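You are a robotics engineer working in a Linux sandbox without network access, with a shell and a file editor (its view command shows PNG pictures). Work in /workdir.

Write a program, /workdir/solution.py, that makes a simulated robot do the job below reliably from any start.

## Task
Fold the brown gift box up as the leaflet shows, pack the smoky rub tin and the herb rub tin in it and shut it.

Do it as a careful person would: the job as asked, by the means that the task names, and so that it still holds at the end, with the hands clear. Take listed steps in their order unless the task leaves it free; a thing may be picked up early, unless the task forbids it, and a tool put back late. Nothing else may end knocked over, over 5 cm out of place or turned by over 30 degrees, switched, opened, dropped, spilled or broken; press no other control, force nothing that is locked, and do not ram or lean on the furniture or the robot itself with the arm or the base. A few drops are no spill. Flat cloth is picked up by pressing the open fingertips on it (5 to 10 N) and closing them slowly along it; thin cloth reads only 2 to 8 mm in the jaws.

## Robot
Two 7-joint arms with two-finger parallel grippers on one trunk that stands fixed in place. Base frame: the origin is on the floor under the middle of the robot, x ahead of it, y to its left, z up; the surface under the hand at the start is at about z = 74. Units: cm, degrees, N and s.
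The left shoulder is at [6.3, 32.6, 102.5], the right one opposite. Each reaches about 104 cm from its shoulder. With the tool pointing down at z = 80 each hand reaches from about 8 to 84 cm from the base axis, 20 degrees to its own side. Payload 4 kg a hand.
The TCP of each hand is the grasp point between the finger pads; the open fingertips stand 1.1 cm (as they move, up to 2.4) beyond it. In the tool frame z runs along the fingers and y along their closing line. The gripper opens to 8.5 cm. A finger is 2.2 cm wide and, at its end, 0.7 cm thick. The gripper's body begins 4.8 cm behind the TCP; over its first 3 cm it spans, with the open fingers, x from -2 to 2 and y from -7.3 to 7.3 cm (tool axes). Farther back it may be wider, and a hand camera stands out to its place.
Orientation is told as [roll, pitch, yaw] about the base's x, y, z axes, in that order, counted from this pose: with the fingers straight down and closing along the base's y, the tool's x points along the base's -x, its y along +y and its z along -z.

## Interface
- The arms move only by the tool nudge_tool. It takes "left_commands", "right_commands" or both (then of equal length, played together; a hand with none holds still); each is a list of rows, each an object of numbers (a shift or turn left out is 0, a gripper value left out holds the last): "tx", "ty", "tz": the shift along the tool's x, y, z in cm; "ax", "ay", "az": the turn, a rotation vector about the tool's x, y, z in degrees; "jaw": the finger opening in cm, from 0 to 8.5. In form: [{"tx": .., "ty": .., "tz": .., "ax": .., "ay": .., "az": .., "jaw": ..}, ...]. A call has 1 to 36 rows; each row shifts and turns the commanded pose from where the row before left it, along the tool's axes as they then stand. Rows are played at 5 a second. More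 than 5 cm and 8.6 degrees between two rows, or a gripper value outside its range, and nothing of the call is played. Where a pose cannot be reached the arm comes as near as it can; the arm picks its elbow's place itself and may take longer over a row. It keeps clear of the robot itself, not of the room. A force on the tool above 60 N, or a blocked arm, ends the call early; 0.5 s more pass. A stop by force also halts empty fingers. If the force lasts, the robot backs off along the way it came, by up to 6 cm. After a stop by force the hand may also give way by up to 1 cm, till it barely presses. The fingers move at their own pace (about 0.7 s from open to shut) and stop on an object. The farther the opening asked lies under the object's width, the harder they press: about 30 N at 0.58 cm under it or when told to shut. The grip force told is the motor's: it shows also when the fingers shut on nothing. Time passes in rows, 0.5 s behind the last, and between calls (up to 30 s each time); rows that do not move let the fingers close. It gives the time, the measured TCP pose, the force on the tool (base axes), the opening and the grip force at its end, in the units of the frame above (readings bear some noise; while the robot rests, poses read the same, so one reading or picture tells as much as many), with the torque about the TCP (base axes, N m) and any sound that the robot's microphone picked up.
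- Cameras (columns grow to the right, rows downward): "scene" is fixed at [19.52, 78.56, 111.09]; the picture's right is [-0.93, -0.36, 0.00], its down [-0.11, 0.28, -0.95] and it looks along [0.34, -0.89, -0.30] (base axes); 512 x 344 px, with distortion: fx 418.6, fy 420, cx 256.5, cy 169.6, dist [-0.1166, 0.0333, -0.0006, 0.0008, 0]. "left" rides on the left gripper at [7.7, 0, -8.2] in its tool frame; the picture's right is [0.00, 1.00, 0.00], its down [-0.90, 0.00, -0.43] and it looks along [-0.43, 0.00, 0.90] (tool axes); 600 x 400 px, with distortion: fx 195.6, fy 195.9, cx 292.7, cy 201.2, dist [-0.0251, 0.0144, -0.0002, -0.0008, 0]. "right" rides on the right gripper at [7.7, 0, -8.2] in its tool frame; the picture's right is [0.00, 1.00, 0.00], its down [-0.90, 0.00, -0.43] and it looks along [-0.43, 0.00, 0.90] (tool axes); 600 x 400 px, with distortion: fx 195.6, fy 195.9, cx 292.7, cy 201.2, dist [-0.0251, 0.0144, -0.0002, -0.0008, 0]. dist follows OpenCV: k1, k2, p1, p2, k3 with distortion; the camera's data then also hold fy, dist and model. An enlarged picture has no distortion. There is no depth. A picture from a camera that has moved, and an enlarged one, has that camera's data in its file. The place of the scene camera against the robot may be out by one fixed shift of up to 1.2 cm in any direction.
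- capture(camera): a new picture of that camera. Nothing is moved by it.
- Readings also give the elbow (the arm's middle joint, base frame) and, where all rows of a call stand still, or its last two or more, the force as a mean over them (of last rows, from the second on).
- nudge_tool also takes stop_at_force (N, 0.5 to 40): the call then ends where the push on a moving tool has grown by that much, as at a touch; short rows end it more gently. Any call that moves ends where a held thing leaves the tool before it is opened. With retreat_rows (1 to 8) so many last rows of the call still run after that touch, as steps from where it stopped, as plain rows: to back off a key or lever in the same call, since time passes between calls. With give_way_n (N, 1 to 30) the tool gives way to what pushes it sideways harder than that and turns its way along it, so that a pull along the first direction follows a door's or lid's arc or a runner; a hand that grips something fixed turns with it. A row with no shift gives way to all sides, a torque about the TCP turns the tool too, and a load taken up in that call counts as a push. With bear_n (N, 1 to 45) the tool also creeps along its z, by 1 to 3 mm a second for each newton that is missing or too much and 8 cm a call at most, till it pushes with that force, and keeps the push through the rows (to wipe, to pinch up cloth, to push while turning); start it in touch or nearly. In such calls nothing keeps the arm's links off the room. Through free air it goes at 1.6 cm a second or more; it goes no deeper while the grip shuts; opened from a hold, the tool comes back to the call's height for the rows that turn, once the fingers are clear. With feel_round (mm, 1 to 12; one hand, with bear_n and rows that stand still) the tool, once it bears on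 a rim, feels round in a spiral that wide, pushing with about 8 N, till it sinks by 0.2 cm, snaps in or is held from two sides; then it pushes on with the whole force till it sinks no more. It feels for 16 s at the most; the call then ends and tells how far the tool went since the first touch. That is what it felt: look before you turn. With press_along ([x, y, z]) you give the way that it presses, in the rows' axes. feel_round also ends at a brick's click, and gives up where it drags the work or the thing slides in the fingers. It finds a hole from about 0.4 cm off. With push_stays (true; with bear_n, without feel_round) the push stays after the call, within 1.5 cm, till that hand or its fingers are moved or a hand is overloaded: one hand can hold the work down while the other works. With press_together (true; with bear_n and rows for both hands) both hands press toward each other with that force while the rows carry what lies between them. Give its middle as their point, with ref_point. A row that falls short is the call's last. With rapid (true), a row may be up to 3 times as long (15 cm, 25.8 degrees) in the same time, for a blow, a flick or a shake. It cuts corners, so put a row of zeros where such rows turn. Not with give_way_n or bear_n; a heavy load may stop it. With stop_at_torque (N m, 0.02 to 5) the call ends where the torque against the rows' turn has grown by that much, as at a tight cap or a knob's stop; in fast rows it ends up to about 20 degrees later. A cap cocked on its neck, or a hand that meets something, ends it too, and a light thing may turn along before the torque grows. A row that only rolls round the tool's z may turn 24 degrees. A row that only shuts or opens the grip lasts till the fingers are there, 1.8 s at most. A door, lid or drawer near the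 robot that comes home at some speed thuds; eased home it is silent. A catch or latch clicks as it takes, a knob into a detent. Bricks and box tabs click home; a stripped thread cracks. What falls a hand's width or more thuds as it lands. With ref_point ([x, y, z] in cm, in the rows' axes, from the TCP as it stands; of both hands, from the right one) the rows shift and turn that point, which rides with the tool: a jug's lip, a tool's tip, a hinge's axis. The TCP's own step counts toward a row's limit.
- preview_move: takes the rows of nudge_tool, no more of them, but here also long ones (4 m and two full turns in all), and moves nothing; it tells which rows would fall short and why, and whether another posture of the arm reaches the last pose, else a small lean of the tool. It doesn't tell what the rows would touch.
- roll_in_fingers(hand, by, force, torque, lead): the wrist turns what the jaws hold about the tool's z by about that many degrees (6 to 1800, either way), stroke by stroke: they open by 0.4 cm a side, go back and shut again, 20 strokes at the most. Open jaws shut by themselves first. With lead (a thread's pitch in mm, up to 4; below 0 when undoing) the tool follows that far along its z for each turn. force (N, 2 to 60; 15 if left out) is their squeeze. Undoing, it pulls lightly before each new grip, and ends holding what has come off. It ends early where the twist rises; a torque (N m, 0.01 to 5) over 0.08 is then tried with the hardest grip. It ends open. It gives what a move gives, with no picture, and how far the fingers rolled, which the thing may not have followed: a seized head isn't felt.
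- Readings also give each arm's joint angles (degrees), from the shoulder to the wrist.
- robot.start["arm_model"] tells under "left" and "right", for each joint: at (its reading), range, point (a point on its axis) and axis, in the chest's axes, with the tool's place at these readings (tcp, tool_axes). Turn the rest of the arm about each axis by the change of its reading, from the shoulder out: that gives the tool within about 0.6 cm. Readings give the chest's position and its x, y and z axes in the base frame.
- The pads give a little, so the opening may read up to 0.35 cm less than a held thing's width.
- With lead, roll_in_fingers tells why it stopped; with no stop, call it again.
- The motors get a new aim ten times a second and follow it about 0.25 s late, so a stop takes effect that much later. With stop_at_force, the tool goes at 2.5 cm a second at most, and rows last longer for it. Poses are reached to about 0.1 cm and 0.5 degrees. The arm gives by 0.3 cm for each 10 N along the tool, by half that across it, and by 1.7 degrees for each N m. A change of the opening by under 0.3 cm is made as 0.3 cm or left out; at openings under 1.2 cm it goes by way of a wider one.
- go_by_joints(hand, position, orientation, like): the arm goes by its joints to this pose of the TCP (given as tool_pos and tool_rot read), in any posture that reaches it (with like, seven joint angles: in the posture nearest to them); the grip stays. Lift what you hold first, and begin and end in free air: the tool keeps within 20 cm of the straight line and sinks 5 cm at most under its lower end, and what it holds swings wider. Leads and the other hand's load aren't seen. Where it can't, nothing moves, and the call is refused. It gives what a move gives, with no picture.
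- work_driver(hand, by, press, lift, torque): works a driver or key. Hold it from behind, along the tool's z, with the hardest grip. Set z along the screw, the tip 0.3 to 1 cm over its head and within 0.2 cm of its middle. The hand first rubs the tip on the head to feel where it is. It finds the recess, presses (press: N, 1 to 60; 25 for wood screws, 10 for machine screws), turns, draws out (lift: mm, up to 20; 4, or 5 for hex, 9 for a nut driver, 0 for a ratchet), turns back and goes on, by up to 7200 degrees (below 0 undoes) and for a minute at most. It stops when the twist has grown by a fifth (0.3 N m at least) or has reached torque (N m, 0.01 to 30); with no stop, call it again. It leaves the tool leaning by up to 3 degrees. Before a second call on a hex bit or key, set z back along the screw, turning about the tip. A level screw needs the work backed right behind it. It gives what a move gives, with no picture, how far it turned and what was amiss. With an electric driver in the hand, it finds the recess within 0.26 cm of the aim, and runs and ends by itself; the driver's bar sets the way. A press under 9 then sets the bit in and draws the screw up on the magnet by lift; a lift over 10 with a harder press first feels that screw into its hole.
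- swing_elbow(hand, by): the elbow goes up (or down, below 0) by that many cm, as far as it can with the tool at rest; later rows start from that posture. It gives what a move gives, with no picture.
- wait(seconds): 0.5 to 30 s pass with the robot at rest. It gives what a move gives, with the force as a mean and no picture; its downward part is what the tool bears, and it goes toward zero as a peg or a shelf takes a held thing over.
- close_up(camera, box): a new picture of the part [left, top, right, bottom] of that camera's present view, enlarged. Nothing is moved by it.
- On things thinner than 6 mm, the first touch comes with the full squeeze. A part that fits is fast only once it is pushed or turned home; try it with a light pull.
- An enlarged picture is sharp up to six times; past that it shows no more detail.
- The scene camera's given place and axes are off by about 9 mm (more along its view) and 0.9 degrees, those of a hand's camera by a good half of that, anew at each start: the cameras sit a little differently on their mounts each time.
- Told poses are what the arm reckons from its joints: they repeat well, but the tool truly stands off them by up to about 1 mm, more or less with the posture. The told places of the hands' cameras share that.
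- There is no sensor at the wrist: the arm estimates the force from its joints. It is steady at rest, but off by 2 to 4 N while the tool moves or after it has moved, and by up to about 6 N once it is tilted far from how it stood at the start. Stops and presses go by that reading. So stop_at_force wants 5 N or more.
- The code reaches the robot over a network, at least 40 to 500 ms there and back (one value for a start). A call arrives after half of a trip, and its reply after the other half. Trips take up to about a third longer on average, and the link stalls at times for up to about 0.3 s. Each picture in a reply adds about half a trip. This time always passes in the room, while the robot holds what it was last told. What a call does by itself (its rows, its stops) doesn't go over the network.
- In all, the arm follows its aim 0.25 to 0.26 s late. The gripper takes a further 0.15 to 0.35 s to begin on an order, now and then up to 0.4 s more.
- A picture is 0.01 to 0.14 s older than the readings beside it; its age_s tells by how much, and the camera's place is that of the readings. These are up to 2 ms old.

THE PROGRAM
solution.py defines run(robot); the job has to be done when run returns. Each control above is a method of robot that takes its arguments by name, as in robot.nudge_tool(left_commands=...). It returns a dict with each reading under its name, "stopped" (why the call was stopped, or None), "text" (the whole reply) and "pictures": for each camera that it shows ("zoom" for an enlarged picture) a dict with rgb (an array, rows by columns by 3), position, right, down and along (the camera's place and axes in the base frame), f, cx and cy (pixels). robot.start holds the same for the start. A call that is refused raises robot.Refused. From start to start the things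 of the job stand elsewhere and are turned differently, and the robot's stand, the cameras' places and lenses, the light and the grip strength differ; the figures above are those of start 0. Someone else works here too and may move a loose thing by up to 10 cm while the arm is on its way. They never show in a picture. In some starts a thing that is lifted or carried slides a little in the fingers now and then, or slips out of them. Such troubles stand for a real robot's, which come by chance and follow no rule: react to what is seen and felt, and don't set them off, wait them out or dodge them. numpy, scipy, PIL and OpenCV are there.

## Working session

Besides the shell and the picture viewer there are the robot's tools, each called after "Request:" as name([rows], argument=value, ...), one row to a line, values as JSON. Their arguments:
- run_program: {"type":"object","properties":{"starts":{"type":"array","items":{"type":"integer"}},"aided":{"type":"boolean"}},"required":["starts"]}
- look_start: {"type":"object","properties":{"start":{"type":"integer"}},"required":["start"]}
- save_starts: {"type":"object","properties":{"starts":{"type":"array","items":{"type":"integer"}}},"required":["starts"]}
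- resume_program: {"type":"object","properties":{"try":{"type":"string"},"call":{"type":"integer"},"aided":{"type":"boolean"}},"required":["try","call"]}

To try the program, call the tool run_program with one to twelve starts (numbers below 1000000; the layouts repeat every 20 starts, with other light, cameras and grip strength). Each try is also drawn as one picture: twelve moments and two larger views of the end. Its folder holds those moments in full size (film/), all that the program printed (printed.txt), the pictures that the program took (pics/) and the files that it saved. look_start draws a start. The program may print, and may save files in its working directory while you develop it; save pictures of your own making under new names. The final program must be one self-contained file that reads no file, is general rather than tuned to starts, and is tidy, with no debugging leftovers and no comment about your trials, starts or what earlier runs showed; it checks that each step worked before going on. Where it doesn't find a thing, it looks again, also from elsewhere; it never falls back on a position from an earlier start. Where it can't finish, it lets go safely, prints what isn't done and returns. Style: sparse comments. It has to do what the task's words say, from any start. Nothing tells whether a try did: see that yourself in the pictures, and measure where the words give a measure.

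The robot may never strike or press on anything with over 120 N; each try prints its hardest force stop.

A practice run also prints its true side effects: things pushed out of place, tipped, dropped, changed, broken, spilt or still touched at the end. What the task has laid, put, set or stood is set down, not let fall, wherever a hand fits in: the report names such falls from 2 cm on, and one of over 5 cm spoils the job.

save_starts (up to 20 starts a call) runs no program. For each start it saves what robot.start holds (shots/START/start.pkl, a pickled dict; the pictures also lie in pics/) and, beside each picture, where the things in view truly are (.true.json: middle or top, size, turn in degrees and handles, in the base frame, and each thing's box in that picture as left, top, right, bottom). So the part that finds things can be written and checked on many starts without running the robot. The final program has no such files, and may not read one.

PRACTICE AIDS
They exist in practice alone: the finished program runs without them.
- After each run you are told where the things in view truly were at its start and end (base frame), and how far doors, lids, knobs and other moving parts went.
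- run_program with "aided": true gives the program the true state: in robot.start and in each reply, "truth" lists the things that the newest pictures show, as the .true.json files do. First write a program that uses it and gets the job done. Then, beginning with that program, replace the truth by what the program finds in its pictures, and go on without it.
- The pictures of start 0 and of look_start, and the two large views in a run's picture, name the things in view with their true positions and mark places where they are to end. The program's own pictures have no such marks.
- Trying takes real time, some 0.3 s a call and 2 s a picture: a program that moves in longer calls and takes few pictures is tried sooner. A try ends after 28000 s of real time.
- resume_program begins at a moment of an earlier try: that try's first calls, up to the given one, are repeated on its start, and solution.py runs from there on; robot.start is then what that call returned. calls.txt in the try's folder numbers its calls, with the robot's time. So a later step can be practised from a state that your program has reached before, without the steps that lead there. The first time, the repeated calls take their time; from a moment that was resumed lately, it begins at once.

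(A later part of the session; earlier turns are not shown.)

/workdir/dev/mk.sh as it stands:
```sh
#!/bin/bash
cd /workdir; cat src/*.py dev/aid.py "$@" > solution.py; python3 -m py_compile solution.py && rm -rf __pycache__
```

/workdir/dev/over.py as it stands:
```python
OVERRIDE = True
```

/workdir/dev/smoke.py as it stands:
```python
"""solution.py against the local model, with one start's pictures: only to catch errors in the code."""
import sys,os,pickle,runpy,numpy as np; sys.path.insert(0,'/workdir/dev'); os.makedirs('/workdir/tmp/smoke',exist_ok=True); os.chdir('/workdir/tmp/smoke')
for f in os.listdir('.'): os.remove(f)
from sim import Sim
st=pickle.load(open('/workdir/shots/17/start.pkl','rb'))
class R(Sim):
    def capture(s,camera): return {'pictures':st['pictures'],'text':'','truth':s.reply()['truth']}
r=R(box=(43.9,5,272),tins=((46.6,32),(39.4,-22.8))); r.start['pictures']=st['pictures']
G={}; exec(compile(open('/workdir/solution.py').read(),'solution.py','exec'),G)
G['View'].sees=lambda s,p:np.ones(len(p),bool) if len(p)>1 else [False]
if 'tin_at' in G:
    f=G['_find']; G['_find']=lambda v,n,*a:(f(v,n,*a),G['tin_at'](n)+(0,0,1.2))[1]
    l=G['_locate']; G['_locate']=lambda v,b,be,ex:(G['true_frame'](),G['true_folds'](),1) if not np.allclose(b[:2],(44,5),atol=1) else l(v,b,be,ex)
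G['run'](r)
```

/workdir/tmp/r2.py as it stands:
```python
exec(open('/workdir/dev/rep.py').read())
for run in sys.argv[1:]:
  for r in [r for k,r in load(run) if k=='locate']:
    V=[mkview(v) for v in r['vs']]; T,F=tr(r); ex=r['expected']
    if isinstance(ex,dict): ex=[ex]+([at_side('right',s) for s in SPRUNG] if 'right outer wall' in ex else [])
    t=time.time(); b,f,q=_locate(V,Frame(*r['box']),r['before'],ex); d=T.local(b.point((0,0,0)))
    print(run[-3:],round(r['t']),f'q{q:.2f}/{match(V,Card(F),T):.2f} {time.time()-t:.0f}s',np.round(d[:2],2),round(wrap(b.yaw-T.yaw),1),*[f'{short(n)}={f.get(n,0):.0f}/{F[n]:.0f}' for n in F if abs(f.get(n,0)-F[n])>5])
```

```bash
cd /workdir; dev/mk.sh dev/over.py; (timeout 500 python3 dev/fake.py 3 > tmp/f3.txt 2>&1 & timeout 500 python3 dev/smoke.py > tmp/smoke.txt 2>&1; wait); grep -E "END|Trying|Not|Error|UNREACH" tmp/f3.txt | cut -c1-200; tail -3 tmp/smoke.txt; grep -E "END|Trying|Not|Error|Traceback" tmp/smoke/log.txt | cut -c1-200
```

```text
taketuck1 573s L=-21 R:w2.36  | R-UNREACH=2 R-LIMIT6=114 Rpad2:TF=0
END FW=83 BW=91 L=92 TF=87 ROW=89 RWT=91 RIW=87 RFE=90 RBE=90 RLW=90 LOW=89 LWT=91 LIW=87 LFE=90 LBE=90 LLW=90 box(46.0,-20.5,0.0) -48 t0
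END FW=83 BW=91 L=92 TF=87 ROW=89 RWT=91 RIW=87 RFE=90 RBE=90 RLW=90 LOW=89 LWT=91 LIW=87 LFE=90 LBE=90 LLW=90 box(46.0,-20.5,0.0) -47 t0
```

Request:
run_program(starts=[120,121,122,123,125,127,149,132,134,135,137,139], aided=true)

```text
start 120: the program ran to its end; ended at 848 s after 303 calls; force stops 0; side effects: none; picture: runs/038_start120/film.png
truly, at the start (base frame, cm): brown gift box middle [44.9, 11.1, 74.1], turned -150.0 degrees; smoky rub tin middle [43.3, 28.3, 75.2], turned 111.0 degrees; brown gift box inside top [45.1, 10.7, 74.3], turned -150.0 degrees; herb rub tin middle [43.3, -27.5, 75.2], turned -75.0 degrees; brown gift box left front ear middle [49.9, 22.9, 74.1], turned to -0.0 degrees (shut 90.0, open 0.0); brown gift box front wall middle [41.0, 17.9, 74.1], turned to 0.0 degrees (shut 90.0, open 0.0); brown gift box left outer wall middle [54.5, 16.6, 74.1], turned to -0.0 degrees (shut 90.0, open 0.0); brown gift box left wall top middle [57.2, 18.2, 74.1], turned to -0.0 degrees (shut 90.0, open 0.0); brown gift box right lid wing middle [44.8, -7.1, 74.1], turned to 0.0 degrees (shut 90.0, open 0.0); brown gift box left inner wall middle [59.8, 19.7, 74.1], turned to -0.0 degrees (shut 90.0, open 0.0); brown gift box right back ear middle [39.9, -0.8, 74.1], turned to 0.0 degrees (shut 90.0, open 0.0); brown gift box tuck flap middle [56.4, -8.9, 74.1], turned to -0.0 degrees (shut 90.0, open 0.0); brown gift box lid middle [52.7, -2.5, 74.1], turned to -0.0 degrees (shut 90.0, open 0.0); brown gift box left back ear middle [57.6, 9.5, 74.1], turned to 0.0 degrees (shut 90.0, open 0.0); brown gift box back wall middle [48.9, 4.2, 74.1], turned to -0.0 degrees (shut 90.0, open 0.0); brown gift box right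 front ear middle [32.2, 12.7, 74.1], turned to -0.0 degrees (shut 90.0, open 0.0)
truly, at the end (base frame, cm): brown gift box middle [49.1, -1.0, 74.1], turned -95.0 degrees; smoky rub tin middle [59.1, 31.9, 75.2], turned 111.0 degrees; brown gift box inside top [49.5, -1.0, 74.3], turned -95.0 degrees; herb rub tin middle [58.8, -27.0, 75.2], turned -75.0 degrees; brown gift box right lid wing middle [57.4, -11.0, 83.5], turned to 1.2 degrees (shut 90.0, open 0.0); brown gift box left lid wing middle [59.1, 7.3, 83.5], turned to 0.2 degrees (shut 90.0, open 0.0); brown gift box right inner wall middle [48.2, -10.3, 80.0], turned to 72.4 degrees (shut 90.0, open 0.0); brown gift box right wall top middle [48.0, -12.8, 78.8], turned to 37.1 degrees (shut 90.0, open 0.0); brown gift box tuck flap middle [62.8, -2.2, 89.2], turned to 0.2 degrees (shut 90.0, open 0.0); brown gift box left back ear middle [53.3, 7.3, 77.1], turned to 74.7 degrees (shut 90.0, open 0.0); brown gift box right back ear middle [51.7, -9.7, 77.1], turned to 78.5 degrees (shut 90.0, open 0.0); brown gift box left front ear middle [45.8, 7.8, 77.4], turned to 79.1 degrees (shut 90.0, open 0.0); brown gift box lid middle [58.2, -1.8, 83.5], turned to -29.1 degrees (shut 90.0, open 0.0); brown gift box right outer wall middle [48.2, -11.0, 76.3], turned to 50.6 degrees (shut 90.0, open 0.0); brown gift box left inner wall middle [50.6, 16.1, 74.3], turned to 0.5 degrees (shut 90.0, open 0.0); brown gift box left wall top middle [50.3, 13.1, 74.2], turned to 1.0 degrees (shut 90.0, open 0.0)
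truly, parts that move: brown gift box left front ear turns from 90 (shut) to 0 (open) degrees: -0 at the start, -0.1 to 79.6 on the way, 79.1 at the end; brown gift box front wall turns from 90 (shut) to 0 (open) degrees: 0 at the start, 0 to 123.3 on the way, 69.2 at the end; brown gift box left outer wall turns from 90 (shut) to 0 (open) degrees: -0 at the start, -0 to 8.4 on the way, 0.6 at the end; brown gift box left wall top turns from 90 (shut) to 0 (open) degrees: -0 at the start, -0 to 1.5 on the way, 1 at the end; brown gift box right lid wing turns from 90 (shut) to 0 (open) degrees: 0 at the start, 0 to 1.5 on the way, 1.2 at the end; brown gift box left inner wall turns from 90 (shut) to 0 (open) degrees: -0 at the start, -0 to 0.6 on the way, 0.5 at the end; brown gift box right back ear turns from 90 (shut) to 0 (open) degrees: 0 at the start, -75.6 to 94.8 on the way, 78.5 at the end; brown gift box tuck flap turns from 90 (shut) to 0 (open) degrees: -0 at the start, -5.1 to 1.5 on the way, 0.2 at the end
Not done, from locking the right side wall on: it did not work in several tries

start 121: the program ran to its end; ended at 699 s after 277 calls; force stops 0; side effects: none; picture: runs/038_start121/film.png
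truly, at the start (base frame, cm): brown gift box middle [50.9, 0.1, 74.1], turned -139.0 degrees; smoky rub tin middle [49.8, 33.4, 75.2], turned -150.0 degrees; brown gift box inside top [51.1, -0.2, 74.3], turned -139.0 degrees; herb rub tin middle [55.4, -31.5, 75.2], turned -103.0 degrees; brown gift box right lid wing middle [54.4, -17.8, 74.1], turned to 0.0 degrees (shut 90.0, open 0.0); brown gift box right back ear middle [48.3, -12.5, 74.1], turned to 0.0 degrees (shut 90.0, open 0.0); brown gift box lid middle [61.2, -11.7, 74.1], turned to -0.0 degrees (shut 90.0, open 0.0); brown gift box back wall middle [56.1, -5.9, 74.1], turned to -0.0 degrees (shut 90.0, open 0.0); brown gift box right outer wall middle [42.6, -7.2, 74.1], turned to -0.0 degrees (shut 90.0, open 0.0); brown gift box right wall top middle [40.2, -9.3, 74.1], turned to -0.0 degrees (shut 90.0, open 0.0); brown gift box tuck flap middle [66.1, -17.2, 74.1], turned to -0.0 degrees (shut 90.0, open 0.0); brown gift box right inner wall middle [38.0, -11.3, 74.1], turned to -0.0 degrees (shut 90.0, open 0.0); brown gift box left front ear middle [53.4, 12.7, 74.1], turned to -0.0 degrees (shut 90.0, open 0.0); brown gift box left lid wing middle [68.2, -5.6, 74.1], turned to 0.0 degrees (shut 90.0, open 0.0); brown gift box right front ear middle [38.1, -0.8, 74.1], turned to -0.0 degrees (shut 90.0, open 0.0); brown gift box left back ear middle [63.7, 1.0, 74.1], turned to 0.0 degrees (shut 90.0, open 0.0)
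truly, at the end (base frame, cm): brown gift box middle [48.0, -1.1, 74.1], turned -97.0 degrees; smoky rub tin middle [59.1, 33.1, 75.2], turned -149.0 degrees; brown gift box inside top [48.4, -1.2, 74.3], turned -97.0 degrees; herb rub tin middle [59.2, -31.1, 75.2], turned -103.0 degrees; brown gift box right lid wing middle [56.0, -11.4, 83.6], turned to 1.2 degrees (shut 90.0, open 0.0); brown gift box left lid wing middle [58.3, 6.9, 83.5], turned to 0.1 degrees (shut 90.0, open 0.0); brown gift box right inner wall middle [46.8, -10.4, 80.1], turned to 72.9 degrees (shut 90.0, open 0.0); brown gift box right wall top middle [46.5, -12.9, 78.7], turned to 34.9 degrees (shut 90.0, open 0.0); brown gift box tuck flap middle [61.6, -2.8, 89.3], turned to 0.5 degrees (shut 90.0, open 0.0); brown gift box left back ear middle [52.5, 7.0, 77.1], turned to 74.7 degrees (shut 90.0, open 0.0); brown gift box left front ear middle [45.0, 7.7, 77.4], turned to 78.9 degrees (shut 90.0, open 0.0); brown gift box right back ear middle [50.4, -9.9, 77.1], turned to 77.6 degrees (shut 90.0, open 0.0); brown gift box lid middle [57.1, -2.2, 83.5], turned to -27.2 degrees (shut 90.0, open 0.0); brown gift box left inner wall middle [50.1, 15.9, 74.4], turned to 0.9 degrees (shut 90.0, open 0.0); brown gift box right outer wall middle [46.7, -11.1, 76.3], turned to 50.4 degrees (shut 90.0, open 0.0); brown gift box left wall top middle [49.7, 13.0, 74.2], turned to 1.0 degrees (shut 90.0, open 0.0)
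truly, parts that move: brown gift box right lid wing turns from 90 (shut) to 0 (open) degrees: 0 at the start, 0 to 1.4 on the way, 1.2 at the end; brown gift box right back ear turns from 90 (shut) to 0 (open) degrees: 0 at the start, -63.2 to 94.2 on the way, 77.6 at the end; brown gift box lid turns from 90 (shut) to 0 (open) degrees: -0 at the start, -61.3 to 24.7 on the way, -27.2 at the end; brown gift box back wall turns from 90 (shut) to 0 (open) degrees: -0 at the start, -0 to 159.9 on the way, 79.3 at the end; brown gift box right outer wall turns from 90 (shut) to 0 (open) degrees: -0 at the start, -0 to 90.5 on the way, 50.4 at the end; brown gift box right wall top turns from 90 (shut) to 0 (open) degrees: -0 at the start, -0 to 65.3 on the way, 34.9 at the end; brown gift box tuck flap turns from 90 (shut) to 0 (open) degrees: -0 at the start, -12.5 to 1.8 on the way, 0.5 at the end; brown gift box right inner wall turns from 90 (shut) to 0 (open) degrees: -0 at the start, -0 to 122.5 on the way, 72.9 at the end
Not done, from locking the right side wall on: it did not work in several tries

start 122: the program ran to its end; ended at 180 s after 95 calls; force stops 0; side effects: none; picture: runs/038_start122/film.png
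truly, at the start (base frame, cm): brown gift box middle [44.8, -7.0, 74.1], turned -148.0 degrees; smoky rub tin middle [38.1, 10.9, 75.2], turned 70.0 degrees; brown gift box inside top [45.0, -7.3, 74.3], turned -148.0 degrees; herb rub tin middle [54.9, -48.1, 75.2], turned 149.0 degrees; brown gift box tuck flap middle [57.1, -26.4, 74.1], turned to -0.0 degrees (shut 90.0, open 0.0); brown gift box right lid wing middle [45.4, -25.1, 74.1], turned to 0.0 degrees (shut 90.0, open 0.0); brown gift box lid middle [53.2, -20.2, 74.1], turned to -0.0 degrees (shut 90.0, open 0.0); brown gift box left front ear middle [49.3, 5.1, 74.1], turned to -0.0 degrees (shut 90.0, open 0.0); brown gift box left wall top middle [56.8, 0.6, 74.1], turned to -0.0 degrees (shut 90.0, open 0.0); brown gift box left inner wall middle [59.3, 2.2, 74.1], turned to -0.0 degrees (shut 90.0, open 0.0); brown gift box left outer wall middle [54.2, -1.0, 74.1], turned to -0.0 degrees (shut 90.0, open 0.0); brown gift box right back ear middle [40.3, -19.0, 74.1], turned to 0.0 degrees (shut 90.0, open 0.0); brown gift box left lid wing middle [61.0, -15.3, 74.1], turned to 0.0 degrees (shut 90.0, open 0.0); brown gift box back wall middle [49.0, -13.7, 74.1], turned to -0.0 degrees (shut 90.0, open 0.0); brown gift box left back ear middle [57.6, -8.1, 74.1], turned to 0.0 degrees (shut 90.0, open 0.0); brown gift box front wall middle [40.6, -0.3, 74.1], turned to 0.0 degrees (shut 90.0, open 0.0)
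truly, at the end (base frame, cm): brown gift box middle [44.8, -7.0, 74.1], turned -148.0 degrees; smoky rub tin middle [31.6, 16.1, 75.2], turned 75.0 degrees; brown gift box inside top [45.0, -7.3, 74.3], turned -148.0 degrees; herb rub tin middle [54.9, -48.1, 75.2], turned 149.0 degrees; brown gift box right lid wing middle [45.4, -25.1, 74.1], turned to 0.0 degrees (shut 90.0, open 0.0); brown gift box lid middle [53.2, -20.2, 74.1], turned to -0.0 degrees (shut 90.0, open 0.0); brown gift box left front ear middle [49.3, 5.1, 74.1], turned to -0.0 degrees (shut 90.0, open 0.0); brown gift box tuck flap middle [57.1, -26.4, 74.1], turned to -0.0 degrees (shut 90.0, open 0.0); brown gift box right back ear middle [40.3, -19.0, 74.1], turned to 0.0 degrees (shut 90.0, open 0.0); brown gift box back wall middle [49.0, -13.7, 74.1], turned to -0.0 degrees (shut 90.0, open 0.0); brown gift box front wall middle [40.6, -0.3, 74.1], turned to 0.0 degrees (shut 90.0, open 0.0); brown gift box left outer wall middle [54.2, -1.0, 74.1], turned to -0.0 degrees (shut 90.0, open 0.0); brown gift box left wall top middle [56.8, 0.6, 74.1], turned to -0.0 degrees (shut 90.0, open 0.0); brown gift box left lid wing middle [61.0, -15.3, 74.1], turned to 0.0 degrees (shut 90.0, open 0.0); brown gift box left inner wall middle [59.3, 2.2, 74.1], turned to -0.0 degrees (shut 90.0, open 0.0); brown gift box right outer wall middle [35.4, -12.9, 74.1], turned to -0.0 degrees (shut 90.0, open 0.0)
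truly, parts that move: brown gift box tuck flap turns from 90 (shut) to 0 (open) degrees: -0 at the start, -0 to -0 on the way, -0 at the end; brown gift box right lid wing turns from 90 (shut) to 0 (open) degrees: 0 at the start, 0 to 0 on the way, 0 at the end; brown gift box lid turns from 90 (shut) to 0 (open) degrees: -0 at the start, -0 to -0 on the way, -0 at the end; brown gift box left front ear turns from 90 (shut) to 0 (open) degrees: -0 at the start, -0 to -0 on the way, -0 at the end; brown gift box left wall top turns from 90 (shut) to 0 (open) degrees: -0 at the start, -0 to -0 on the way, -0 at the end; brown gift box left inner wall turns from 90 (shut) to 0 (open) degrees: -0 at the start, -0 to -0 on the way, -0 at the end; brown gift box left outer wall turns from 90 (shut) to 0 (open) degrees: -0 at the start, -0 to -0 on the way, -0 at the end; brown gift box right back ear turns from 90 (shut) to 0 (open) degrees: 0 at the start, 0 to 0 on the way, 0 at the end
Trying again: the smoky rub tin is not where it was
Trying again: the arm was stopped: stopped in row 2 (left hand): the arm was blocked (hand on the other arm); the commanded pose is now the measured one
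Trying again: the arm was stopped: stopped in row 2 (left hand): the arm was blocked (hand on the other arm); the commanded pose is now the measured one
Trying again: the arm was stopped: stopped in row 2 (left hand): the arm was blocked (hand on the other arm); the commanded pose is now the measured one
Trying again: the arm was stopped: stopped in row 2 (left hand): the arm was blocked (hand on the other arm); the commanded pose is now the measured one
Not done, from folding the front wall on: it did not work in several tries

start 123: the program ran to its end; ended at 755 s after 294 calls; force stops 0; side effects: none; picture: runs/038_start123/film.png
truly, at the start (base frame, cm): brown gift box middle [51.8, -11.8, 74.1], turned -30.0 degrees; smoky rub tin middle [45.5, 13.6, 75.2], turned -177.0 degrees; brown gift box inside top [52.0, -11.5, 74.3], turned -30.0 degrees; herb rub tin middle [37.7, -21.0, 75.2], turned 6.0 degrees; brown gift box right front ear middle [56.7, -23.6, 74.1], turned to -0.0 degrees (shut 90.0, open 0.0); brown gift box left lid wing middle [51.7, 6.4, 74.1], turned to 0.0 degrees (shut 90.0, open 0.0); brown gift box front wall middle [47.8, -18.6, 74.1], turned to 0.0 degrees (shut 90.0, open 0.0); brown gift box left back ear middle [46.8, 0.0, 74.1], turned to 0.0 degrees (shut 90.0, open 0.0); brown gift box right outer wall middle [61.4, -17.4, 74.1], turned to -0.0 degrees (shut 90.0, open 0.0); brown gift box right wall top middle [64.0, -18.9, 74.1], turned to -0.0 degrees (shut 90.0, open 0.0); brown gift box left inner wall middle [36.9, -3.2, 74.1], turned to -0.0 degrees (shut 90.0, open 0.0); brown gift box right inner wall middle [66.6, -20.4, 74.1], turned to -0.0 degrees (shut 90.0, open 0.0); brown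 gift box left wall top middle [39.5, -4.7, 74.1], turned to -0.0 degrees (shut 90.0, open 0.0); brown gift box lid middle [59.6, 1.7, 74.1], turned to -0.0 degrees (shut 90.0, open 0.0); brown gift box left outer wall middle [42.2, -6.2, 74.1], turned to -0.0 degrees (shut 90.0, open 0.0); brown gift box tuck flap middle [63.3, 8.1, 74.1], turned to -0.0 degrees (shut 90.0, open 0.0)
truly, at the end (base frame, cm): brown gift box middle [48.1, -1.9, 74.1], turned -97.0 degrees; smoky rub tin middle [59.1, 25.0, 75.2], turned -177.0 degrees; brown gift box inside top [48.5, -1.9, 74.3], turned -97.0 degrees; herb rub tin middle [37.1, -43.0, 75.2], turned 6.0 degrees; brown gift box right lid wing middle [56.3, -12.1, 83.6], turned to 1.1 degrees (shut 90.0, open 0.0); brown gift box left lid wing middle [58.4, 6.2, 83.6], turned to 0.1 degrees (shut 90.0, open 0.0); brown gift box right inner wall middle [47.0, -11.2, 80.1], turned to 73.1 degrees (shut 90.0, open 0.0); brown gift box right wall top middle [46.8, -13.7, 78.7], turned to 34.8 degrees (shut 90.0, open 0.0); brown gift box tuck flap middle [61.7, -3.5, 89.4], turned to 0.8 degrees (shut 90.0, open 0.0); brown gift box left back ear middle [52.6, 6.2, 77.1], turned to 74.8 degrees (shut 90.0, open 0.0); brown gift box left front ear middle [45.1, 6.8, 77.4], turned to 81.2 degrees (shut 90.0, open 0.0); brown gift box right back ear middle [50.6, -10.7, 77.1], turned to 77.2 degrees (shut 90.0, open 0.0); brown gift box lid middle [57.3, -3.0, 83.5], turned to -26.2 degrees (shut 90.0, open 0.0); brown gift box left inner wall middle [50.1, 15.2, 74.3], turned to 0.2 degrees (shut 90.0, open 0.0); brown gift box right outer wall middle [47.0, -11.9, 76.3], turned to 50.5 degrees (shut 90.0, open 0.0); brown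 gift box left wall top middle [49.8, 12.2, 74.2], turned to 1.0 degrees (shut 90.0, open 0.0)
truly, parts that move: brown gift box right front ear turns from 90 (shut) to 0 (open) degrees: -0 at the start, -0.1 to 90 on the way, 76.6 at the end; brown gift box left lid wing turns from 90 (shut) to 0 (open) degrees: 0 at the start, 0 to 0.1 on the way, 0.1 at the end; brown gift box front wall turns from 90 (shut) to 0 (open) degrees: 0 at the start, 0 to 123.4 on the way, 69.3 at the end; brown gift box left back ear turns from 90 (shut) to 0 (open) degrees: 0 at the start, -56.3 to 75.2 on the way, 74.8 at the end; brown gift box right outer wall turns from 90 (shut) to 0 (open) degrees: -0 at the start, -0 to 90.5 on the way, 50.5 at the end; brown gift box right wall top turns from 90 (shut) to 0 (open) degrees: -0 at the start, -0 to 66.9 on the way, 34.8 at the end; brown gift box left inner wall turns from 90 (shut) to 0 (open) degrees: -0 at the start, -0 to 0.3 on the way, 0.2 at the end; brown gift box right inner wall turns from 90 (shut) to 0 (open) degrees: -0 at the start, -0 to 122.7 on the way, 73.1 at the end
Not done, from locking the right side wall on: it did not work in several tries

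start 125: the program ran to its end; ended at 676 s after 264 calls; force stops 0; side effects: none; picture: runs/038_start125/film.png
truly, at the start (base frame, cm): brown gift box middle [35.3, 3.8, 74.1], turned -72.0 degrees; smoky rub tin middle [34.3, 26.9, 75.2], turned 145.0 degrees; brown gift box inside top [35.7, 3.9, 74.3], turned -72.0 degrees; herb rub tin middle [34.3, -27.8, 75.2], turned 106.0 degrees; brown gift box right inner wall middle [40.5, -12.6, 74.1], turned to -0.0 degrees (shut 90.0, open 0.0); brown gift box right wall top middle [39.6, -9.7, 74.1], turned to -0.0 degrees (shut 90.0, open 0.0); brown gift box right back ear middle [45.8, -3.6, 74.1], turned to 0.0 degrees (shut 90.0, open 0.0); brown gift box left lid wing middle [47.5, 17.3, 74.1], turned to 0.0 degrees (shut 90.0, open 0.0); brown gift box right outer wall middle [38.6, -6.8, 74.1], turned to -0.0 degrees (shut 90.0, open 0.0); brown gift box left back ear middle [39.6, 15.9, 74.1], turned to 0.0 degrees (shut 90.0, open 0.0); brown gift box right lid wing middle [53.0, -0.2, 74.1], turned to 0.0 degrees (shut 90.0, open 0.0); brown gift box right front ear middle [31.0, -8.3, 74.1], turned to -0.0 degrees (shut 90.0, open 0.0); brown gift box lid middle [50.2, 8.5, 74.1], turned to -0.0 degrees (shut 90.0, open 0.0); brown gift box tuck flap middle [57.2, 10.7, 74.1], turned to -0.0 degrees (shut 90.0, open 0.0); brown gift box back wall middle [42.8, 6.2, 74.1], turned to -0.0 degrees (shut 90.0, open 0.0); brown gift box left wall top middle [31.0, 17.3, 74.1], turned to -0.0 degrees (shut 90.0, open 0.0)
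truly, at the end (base frame, cm): brown gift box middle [48.7, -1.5, 74.1], turned -98.0 degrees; smoky rub tin middle [59.0, 27.0, 75.2], turned 145.0 degrees; brown gift box inside top [49.1, -1.6, 74.3], turned -98.0 degrees; herb rub tin middle [34.3, -27.8, 75.2], turned 106.0 degrees; brown gift box right lid wing middle [55.8, -11.7, 83.7], turned to 1.2 degrees (shut 90.0, open 0.0); brown gift box left lid wing middle [58.3, 6.5, 83.7], turned to 0.1 degrees (shut 90.0, open 0.0); brown gift box tuck flap middle [61.3, -3.2, 89.6], turned to 0.7 degrees (shut 90.0, open 0.0); brown gift box right inner wall middle [46.9, -14.8, 77.5], turned to 7.0 degrees (shut 90.0, open 0.0); brown gift box lid middle [57.0, -2.6, 83.7], turned to -33.4 degrees (shut 90.0, open 0.0); brown gift box left front ear middle [45.8, 7.4, 77.4], turned to 79.3 degrees (shut 90.0, open 0.0); brown gift box left back ear middle [53.0, 6.6, 76.9], turned to 73.8 degrees (shut 90.0, open 0.0); brown gift box right back ear middle [50.6, -10.4, 76.9], turned to 76.4 degrees (shut 90.0, open 0.0); brown gift box left inner wall middle [51.0, 15.5, 74.3], turned to 0.6 degrees (shut 90.0, open 0.0); brown gift box left wall top middle [50.6, 12.6, 74.2], turned to 1.0 degrees (shut 90.0, open 0.0); brown gift box right front ear middle [43.5, -9.4, 77.4], turned to 76.0 degrees (shut 90.0, open 0.0); brown gift box right wall top middle [46.8, -15.2, 74.5], turned to 91.9 degrees (shut 90.0, open 0.0)
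truly, parts that move: brown gift box right inner wall turns from 90 (shut) to 0 (open) degrees: -0 at the start, -0 to 18 on the way, 7 at the end; brown gift box right wall top turns from 90 (shut) to 0 (open) degrees: -0 at the start, -0 to 158 on the way, 91.9 at the end; brown gift box right back ear turns from 90 (shut) to 0 (open) degrees: 0 at the start, -78.8 to 100.3 on the way, 76.4 at the end; brown gift box left lid wing turns from 90 (shut) to 0 (open) degrees: 0 at the start, 0 to 0.1 on the way, 0.1 at the end; brown gift box right outer wall turns from 90 (shut) to 0 (open) degrees: -0 at the start, -10.2 to 14.4 on the way, 0 at the end; brown gift box left back ear turns from 90 (shut) to 0 (open) degrees: 0 at the start, -78.8 to 74.1 on the way, 73.8 at the end; brown gift box right lid wing turns from 90 (shut) to 0 (open) degrees: 0 at the start, 0 to 1.5 on the way, 1.2 at the end; brown gift box right front ear turns from 90 (shut) to 0 (open) degrees: -0 at the start, -0.1 to 118.2 on the way, 76 at the end
Not done, from locking the right side wall on: it did not work in several tries

start 127: the program ran to its end; ended at 166 s after 86 calls; force stops 0; side effects: none; picture: runs/038_start127/film.png
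truly, at the start (base frame, cm): brown gift box middle [39.3, -10.9, 74.1], turned -114.0 degrees; smoky rub tin middle [55.3, 18.8, 75.2], turned -178.0 degrees; brown gift box inside top [39.7, -11.1, 74.3], turned -114.0 degrees; herb rub tin middle [40.3, -34.8, 75.2], turned 73.0 degrees; brown gift box left inner wall middle [46.3, 4.8, 74.1], turned to -0.0 degrees (shut 90.0, open 0.0); brown gift box left wall top middle [45.0, 2.1, 74.1], turned to -0.0 degrees (shut 90.0, open 0.0); brown gift box left outer wall middle [43.8, -0.8, 74.1], turned to -0.0 degrees (shut 90.0, open 0.0); brown gift box left back ear middle [50.5, -4.7, 74.1], turned to 0.0 degrees (shut 90.0, open 0.0); brown gift box left front ear middle [36.3, 1.6, 74.1], turned to -0.0 degrees (shut 90.0, open 0.0); brown gift box left lid wing middle [57.4, -8.9, 74.1], turned to 0.0 degrees (shut 90.0, open 0.0); brown gift box back wall middle [46.5, -14.1, 74.1], turned to -0.0 degrees (shut 90.0, open 0.0); brown gift box front wall middle [32.1, -7.7, 74.1], turned to 0.0 degrees (shut 90.0, open 0.0); brown gift box right lid wing middle [49.9, -25.7, 74.1], turned to 0.0 degrees (shut 90.0, open 0.0); brown gift box right back ear middle [42.2, -23.4, 74.1], turned to 0.0 degrees (shut 90.0, open 0.0); brown gift box lid middle [53.6, -17.2, 74.1], turned to -0.0 degrees (shut 90.0, open 0.0); brown gift box right inner wall middle [32.3, -26.6, 74.1], turned to -0.0 degrees (shut 90.0, open 0.0)
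truly, at the end (base frame, cm): brown gift box middle [39.3, -10.9, 74.1], turned -114.0 degrees; smoky rub tin middle [59.1, 25.1, 75.2], turned -178.0 degrees; brown gift box inside top [39.7, -11.1, 74.3], turned -114.0 degrees; herb rub tin middle [37.0, -43.4, 75.2], turned 74.0 degrees; brown gift box left inner wall middle [46.3, 4.8, 74.1], turned to -0.0 degrees (shut 90.0, open 0.0); brown gift box left wall top middle [45.0, 2.1, 74.1], turned to -0.0 degrees (shut 90.0, open 0.0); brown gift box right back ear middle [42.2, -23.4, 74.1], turned to 0.0 degrees (shut 90.0, open 0.0); brown gift box left outer wall middle [43.8, -0.8, 74.1], turned to -0.0 degrees (shut 90.0, open 0.0); brown gift box left front ear middle [36.3, 1.6, 74.1], turned to -0.0 degrees (shut 90.0, open 0.0); brown gift box right lid wing middle [49.9, -25.7, 74.1], turned to 0.0 degrees (shut 90.0, open 0.0); brown gift box right wall top middle [33.6, -23.9, 74.1], turned to -0.0 degrees (shut 90.0, open 0.0); brown gift box right outer wall middle [34.8, -21.1, 74.1], turned to -0.0 degrees (shut 90.0, open 0.0); brown gift box right inner wall middle [32.3, -26.6, 74.1], turned to -0.0 degrees (shut 90.0, open 0.0); brown gift box left back ear middle [50.5, -4.7, 74.1], turned to 0.0 degrees (shut 90.0, open 0.0); brown gift box back wall middle [46.5, -14.1, 74.1], turned to -0.0 degrees (shut 90.0, open 0.0); brown gift box lid middle [53.6, -17.2, 74.1], turned to -0.0 degrees (shut 90.0, open 0.0)
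truly, parts that move: brown gift box left inner wall turns from 90 (shut) to 0 (open) degrees: -0 at the start, -0 to -0 on the way, -0 at the end; brown gift box left wall top turns from 90 (shut) to 0 (open) degrees: -0 at the start, -0 to -0 on the way, -0 at the end; brown gift box left outer wall turns from 90 (shut) to 0 (open) degrees: -0 at the start, -0 to -0 on the way, -0 at the end; brown gift box left back ear turns from 90 (shut) to 0 (open) degrees: 0 at the start, 0 to 0 on the way, 0 at the end; brown gift box left front ear turns from 90 (shut) to 0 (open) degrees: -0 at the start, -0 to -0 on the way, -0 at the end; brown gift box left lid wing turns from 90 (shut) to 0 (open) degrees: 0 at the start, 0 to 0 on the way, 0 at the end; brown gift box back wall turns from 90 (shut) to 0 (open) degrees: -0 at the start, -0 to -0 on the way, -0 at the end; brown gift box front wall turns from 90 (shut) to 0 (open) degrees: 0 at the start, 0 to 0 on the way, 0 at the end
Trying again: the arm was stopped: row 15 (row 15: the arm would meet the other arm; short by 2.1 cm and 6.0 degrees)
Trying again: the arm was stopped: row 15 (row 15: the arm would meet the other arm; short by 2.6 cm and 7.0 degrees)
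Trying again: the arm was stopped: row 15 (row 15: the arm would meet the other arm; short by 2.6 cm and 8.0 degrees)
Trying again: the arm was stopped: row 15 (row 15: the arm would meet the other arm; short by 2.8 cm and 8.0 degrees)
Not done, from folding the front wall on: it did not work in several tries

start 149: the program ran to its end; ended at 730 s after 263 calls; force stops 0; side effects: none; picture: runs/038_start149/film.png
truly, at the start (base frame, cm): brown gift box middle [43.1, -1.8, 74.1], turned 179.0 degrees; smoky rub tin middle [55.9, 13.4, 75.2], turned 132.0 degrees; brown gift box inside top [43.1, -2.2, 74.3], turned 179.0 degrees; herb rub tin middle [40.1, -45.0, 75.2], turned -117.0 degrees; brown gift box front wall middle [43.2, 6.0, 74.1], turned to 0.0 degrees (shut 90.0, open 0.0); brown gift box tuck flap middle [42.6, -24.8, 74.1], turned to -0.0 degrees (shut 90.0, open 0.0); brown gift box left front ear middle [53.5, 5.7, 74.1], turned to -0.0 degrees (shut 90.0, open 0.0); brown gift box left outer wall middle [54.2, -2.1, 74.1], turned to -0.0 degrees (shut 90.0, open 0.0); brown gift box right front ear middle [33.0, 6.1, 74.1], turned to -0.0 degrees (shut 90.0, open 0.0); brown gift box left lid wing middle [52.0, -17.7, 74.1], turned to 0.0 degrees (shut 90.0, open 0.0); brown gift box left wall top middle [57.3, -2.1, 74.1], turned to -0.0 degrees (shut 90.0, open 0.0); brown gift box lid middle [42.8, -17.5, 74.1], turned to -0.0 degrees (shut 90.0, open 0.0); brown gift box right outer wall middle [32.0, -1.6, 74.1], turned to -0.0 degrees (shut 90.0, open 0.0); brown gift box back wall middle [42.9, -9.8, 74.1], turned to -0.0 degrees (shut 90.0, open 0.0); brown gift box left inner wall middle [60.3,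 -2.2, 74.1], turned to -0.0 degrees (shut 90.0, open 0.0); brown gift box left back ear middle [53.2, -9.8, 74.1], turned to 0.0 degrees (shut 90.0, open 0.0)
truly, at the end (base frame, cm): brown gift box middle [48.9, -1.0, 74.1], turned -98.0 degrees; smoky rub tin middle [65.1, 20.9, 75.2], turned 131.0 degrees; brown gift box inside top [49.3, -1.0, 74.3], turned -98.0 degrees; herb rub tin middle [40.1, -45.0, 75.2], turned -117.0 degrees; brown gift box right lid wing middle [56.8, -11.3, 83.5], turned to 1.2 degrees (shut 90.0, open 0.0); brown gift box left lid wing middle [59.2, 6.9, 83.5], turned to 0.3 degrees (shut 90.0, open 0.0); brown gift box right inner wall middle [47.7, -10.2, 80.0], turned to 72.0 degrees (shut 90.0, open 0.0); brown gift box right wall top middle [47.3, -12.7, 78.8], turned to 37.6 degrees (shut 90.0, open 0.0); brown gift box tuck flap middle [62.5, -2.8, 89.3], turned to 0.5 degrees (shut 90.0, open 0.0); brown gift box left back ear middle [53.5, 7.1, 77.1], turned to 74.3 degrees (shut 90.0, open 0.0); brown gift box left front ear middle [46.0, 7.9, 77.4], turned to 80.5 degrees (shut 90.0, open 0.0); brown gift box right back ear middle [51.2, -9.8, 77.1], turned to 78.4 degrees (shut 90.0, open 0.0); brown gift box lid middle [58.0, -2.2, 83.5], turned to -28.6 degrees (shut 90.0, open 0.0); brown gift box left inner wall middle [51.1, 16.1, 74.3], turned to 0.5 degrees (shut 90.0, open 0.0); brown gift box right outer wall middle [47.6, -11.0, 76.3], turned to 50.7 degrees (shut 90.0, open 0.0); brown gift box left wall top middle [50.7, 13.1, 74.2], turned to 1.0 degrees (shut 90.0, open 0.0)
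truly, parts that move: brown gift box front wall turns from 90 (shut) to 0 (open) degrees: 0 at the start, 0 to 123.3 on the way, 69 at the end; brown gift box tuck flap turns from 90 (shut) to 0 (open) degrees: -0 at the start, -6.5 to 1.8 on the way, 0.5 at the end; brown gift box left front ear turns from 90 (shut) to 0 (open) degrees: -0 at the start, -0.2 to 80.9 on the way, 80.5 at the end; brown gift box left outer wall turns from 90 (shut) to 0 (open) degrees: -0 at the start, -0 to 7.6 on the way, 0.6 at the end; brown gift box right front ear turns from 90 (shut) to 0 (open) degrees: -0 at the start, -0 to 90 on the way, 78.6 at the end; brown gift box left lid wing turns from 90 (shut) to 0 (open) degrees: 0 at the start, 0 to 0.5 on the way, 0.3 at the end; brown gift box left wall top turns from 90 (shut) to 0 (open) degrees: -0 at the start, -0 to 1.4 on the way, 1 at the end; brown gift box lid turns from 90 (shut) to 0 (open) degrees: -0 at the start, -64.1 to 24.9 on the way, -28.6 at the end
Not done, from locking the right side wall on: it did not work in several tries

start 132: the program ran to its end; ended at 870 s after 369 calls; force stops 0; side effects: none; picture: runs/038_start132/film.png
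truly, at the start (base frame, cm): brown gift box middle [49.8, 5.0, 74.1], turned -15.0 degrees; smoky rub tin middle [44.5, 33.3, 75.2], turned -65.0 degrees; brown gift box inside top [49.9, 5.4, 74.3], turned -15.0 degrees; herb rub tin middle [43.2, -19.2, 75.2], turned 67.0 degrees; brown gift box tuck flap middle [55.6, 27.3, 74.1], turned to -0.0 degrees (shut 90.0, open 0.0); brown gift box lid middle [53.7, 20.2, 74.1], turned to -0.0 degrees (shut 90.0, open 0.0); brown gift box left lid wing middle [44.8, 22.5, 74.1], turned to 0.0 degrees (shut 90.0, open 0.0); brown gift box right lid wing middle [62.6, 17.9, 74.1], turned to 0.0 degrees (shut 90.0, open 0.0); brown gift box front wall middle [47.8, -2.6, 74.1], turned to 0.0 degrees (shut 90.0, open 0.0); brown gift box left front ear middle [37.9, 0.1, 74.1], turned to -0.0 degrees (shut 90.0, open 0.0); brown gift box right front ear middle [57.7, -5.1, 74.1], turned to -0.0 degrees (shut 90.0, open 0.0); brown gift box back wall middle [51.8, 12.7, 74.1], turned to -0.0 degrees (shut 90.0, open 0.0); brown gift box left back ear middle [41.8, 15.1, 74.1], turned to 0.0 degrees (shut 90.0, open 0.0); brown gift box right back ear middle [61.6, 10.0, 74.1], turned to 0.0 degrees (shut 90.0, open 0.0); brown gift box left outer wall middle [39.0, 7.8, 74.1], turned to -0.0 degrees (shut 90.0, open 0.0); brown gift box right outer wall middle [60.5, 2.2, 74.1], turned to -0.0 degrees (shut 90.0, open 0.0)
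truly, at the end (base frame, cm): brown gift box right wall top middle [51.8, -26.4, 79.7], turned to 80.8 degrees (shut 90.0, open 0.0); brown gift box right lid wing middle [51.2, -25.8, 77.4], turned to 89.1 degrees (shut 90.0, open 0.0); brown gift box right inner wall middle [51.5, -26.1, 77.1], turned to 98.3 degrees (shut 90.0, open 0.0); brown gift box right outer wall middle [52.0, -26.6, 76.9], turned to 89.6 degrees (shut 90.0, open 0.0); brown gift box lid middle [45.8, -21.0, 79.4], turned to 91.3 degrees (shut 90.0, open 0.0); brown gift box front wall middle [42.3, -25.0, 76.9], turned to 89.1 degrees (shut 90.0, open 0.0); brown gift box tuck flap middle [42.5, -24.7, 76.8], turned to 88.2 degrees (shut 90.0, open 0.0); brown gift box left wall top middle [39.7, -15.8, 79.7], turned to 81.8 degrees (shut 90.0, open 0.0); brown gift box back wall middle [49.1, -17.2, 76.9], turned to 91.3 degrees (shut 90.0, open 0.0); brown gift box left lid wing middle [40.4, -16.2, 77.4], turned to 88.9 degrees (shut 90.0, open 0.0); brown gift box left inner wall middle [40.0, -16.0, 77.1], turned to 97.4 degrees (shut 90.0, open 0.0); brown gift box left outer wall middle [39.5, -15.6, 76.9], turned to 89.5 degrees (shut 90.0, open 0.0); gift box leaflet middle [81.0, 13.9, 87.3], turned -77.0 degrees
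truly, parts that move: brown gift box tuck flap turns from 90 (shut) to 0 (open) degrees: -0 at the start, -5.4 to 113.2 on the way, 88.2 at the end; brown gift box lid turns from 90 (shut) to 0 (open) degrees: -0 at the start, -66.2 to 91.4 on the way, 91.3 at the end; brown gift box left lid wing turns from 90 (shut) to 0 (open) degrees: 0 at the start, 0 to 172 on the way, 88.9 at the end; brown gift box right lid wing turns from 90 (shut) to 0 (open) degrees: 0 at the start, 0 to 172 on the way, 89.1 at the end; brown gift box front wall turns from 90 (shut) to 0 (open) degrees: 0 at the start, 0 to 123.1 on the way, 89.1 at the end; brown gift box left front ear turns from 90 (shut) to 0 (open) degrees: -0 at the start, -0 to 89.9 on the way, 89.4 at the end; brown gift box right front ear turns from 90 (shut) to 0 (open) degrees: -0 at the start, -0.2 to 90 on the way, 89.4 at the end; brown gift box back wall turns from 90 (shut) to 0 (open) degrees: -0 at the start, -0 to 164.8 on the way, 91.3 at the end

start 134: the program ran to its end; ended at 734 s after 296 calls; force stops 0; side effects: none; picture: runs/038_start134/film.png
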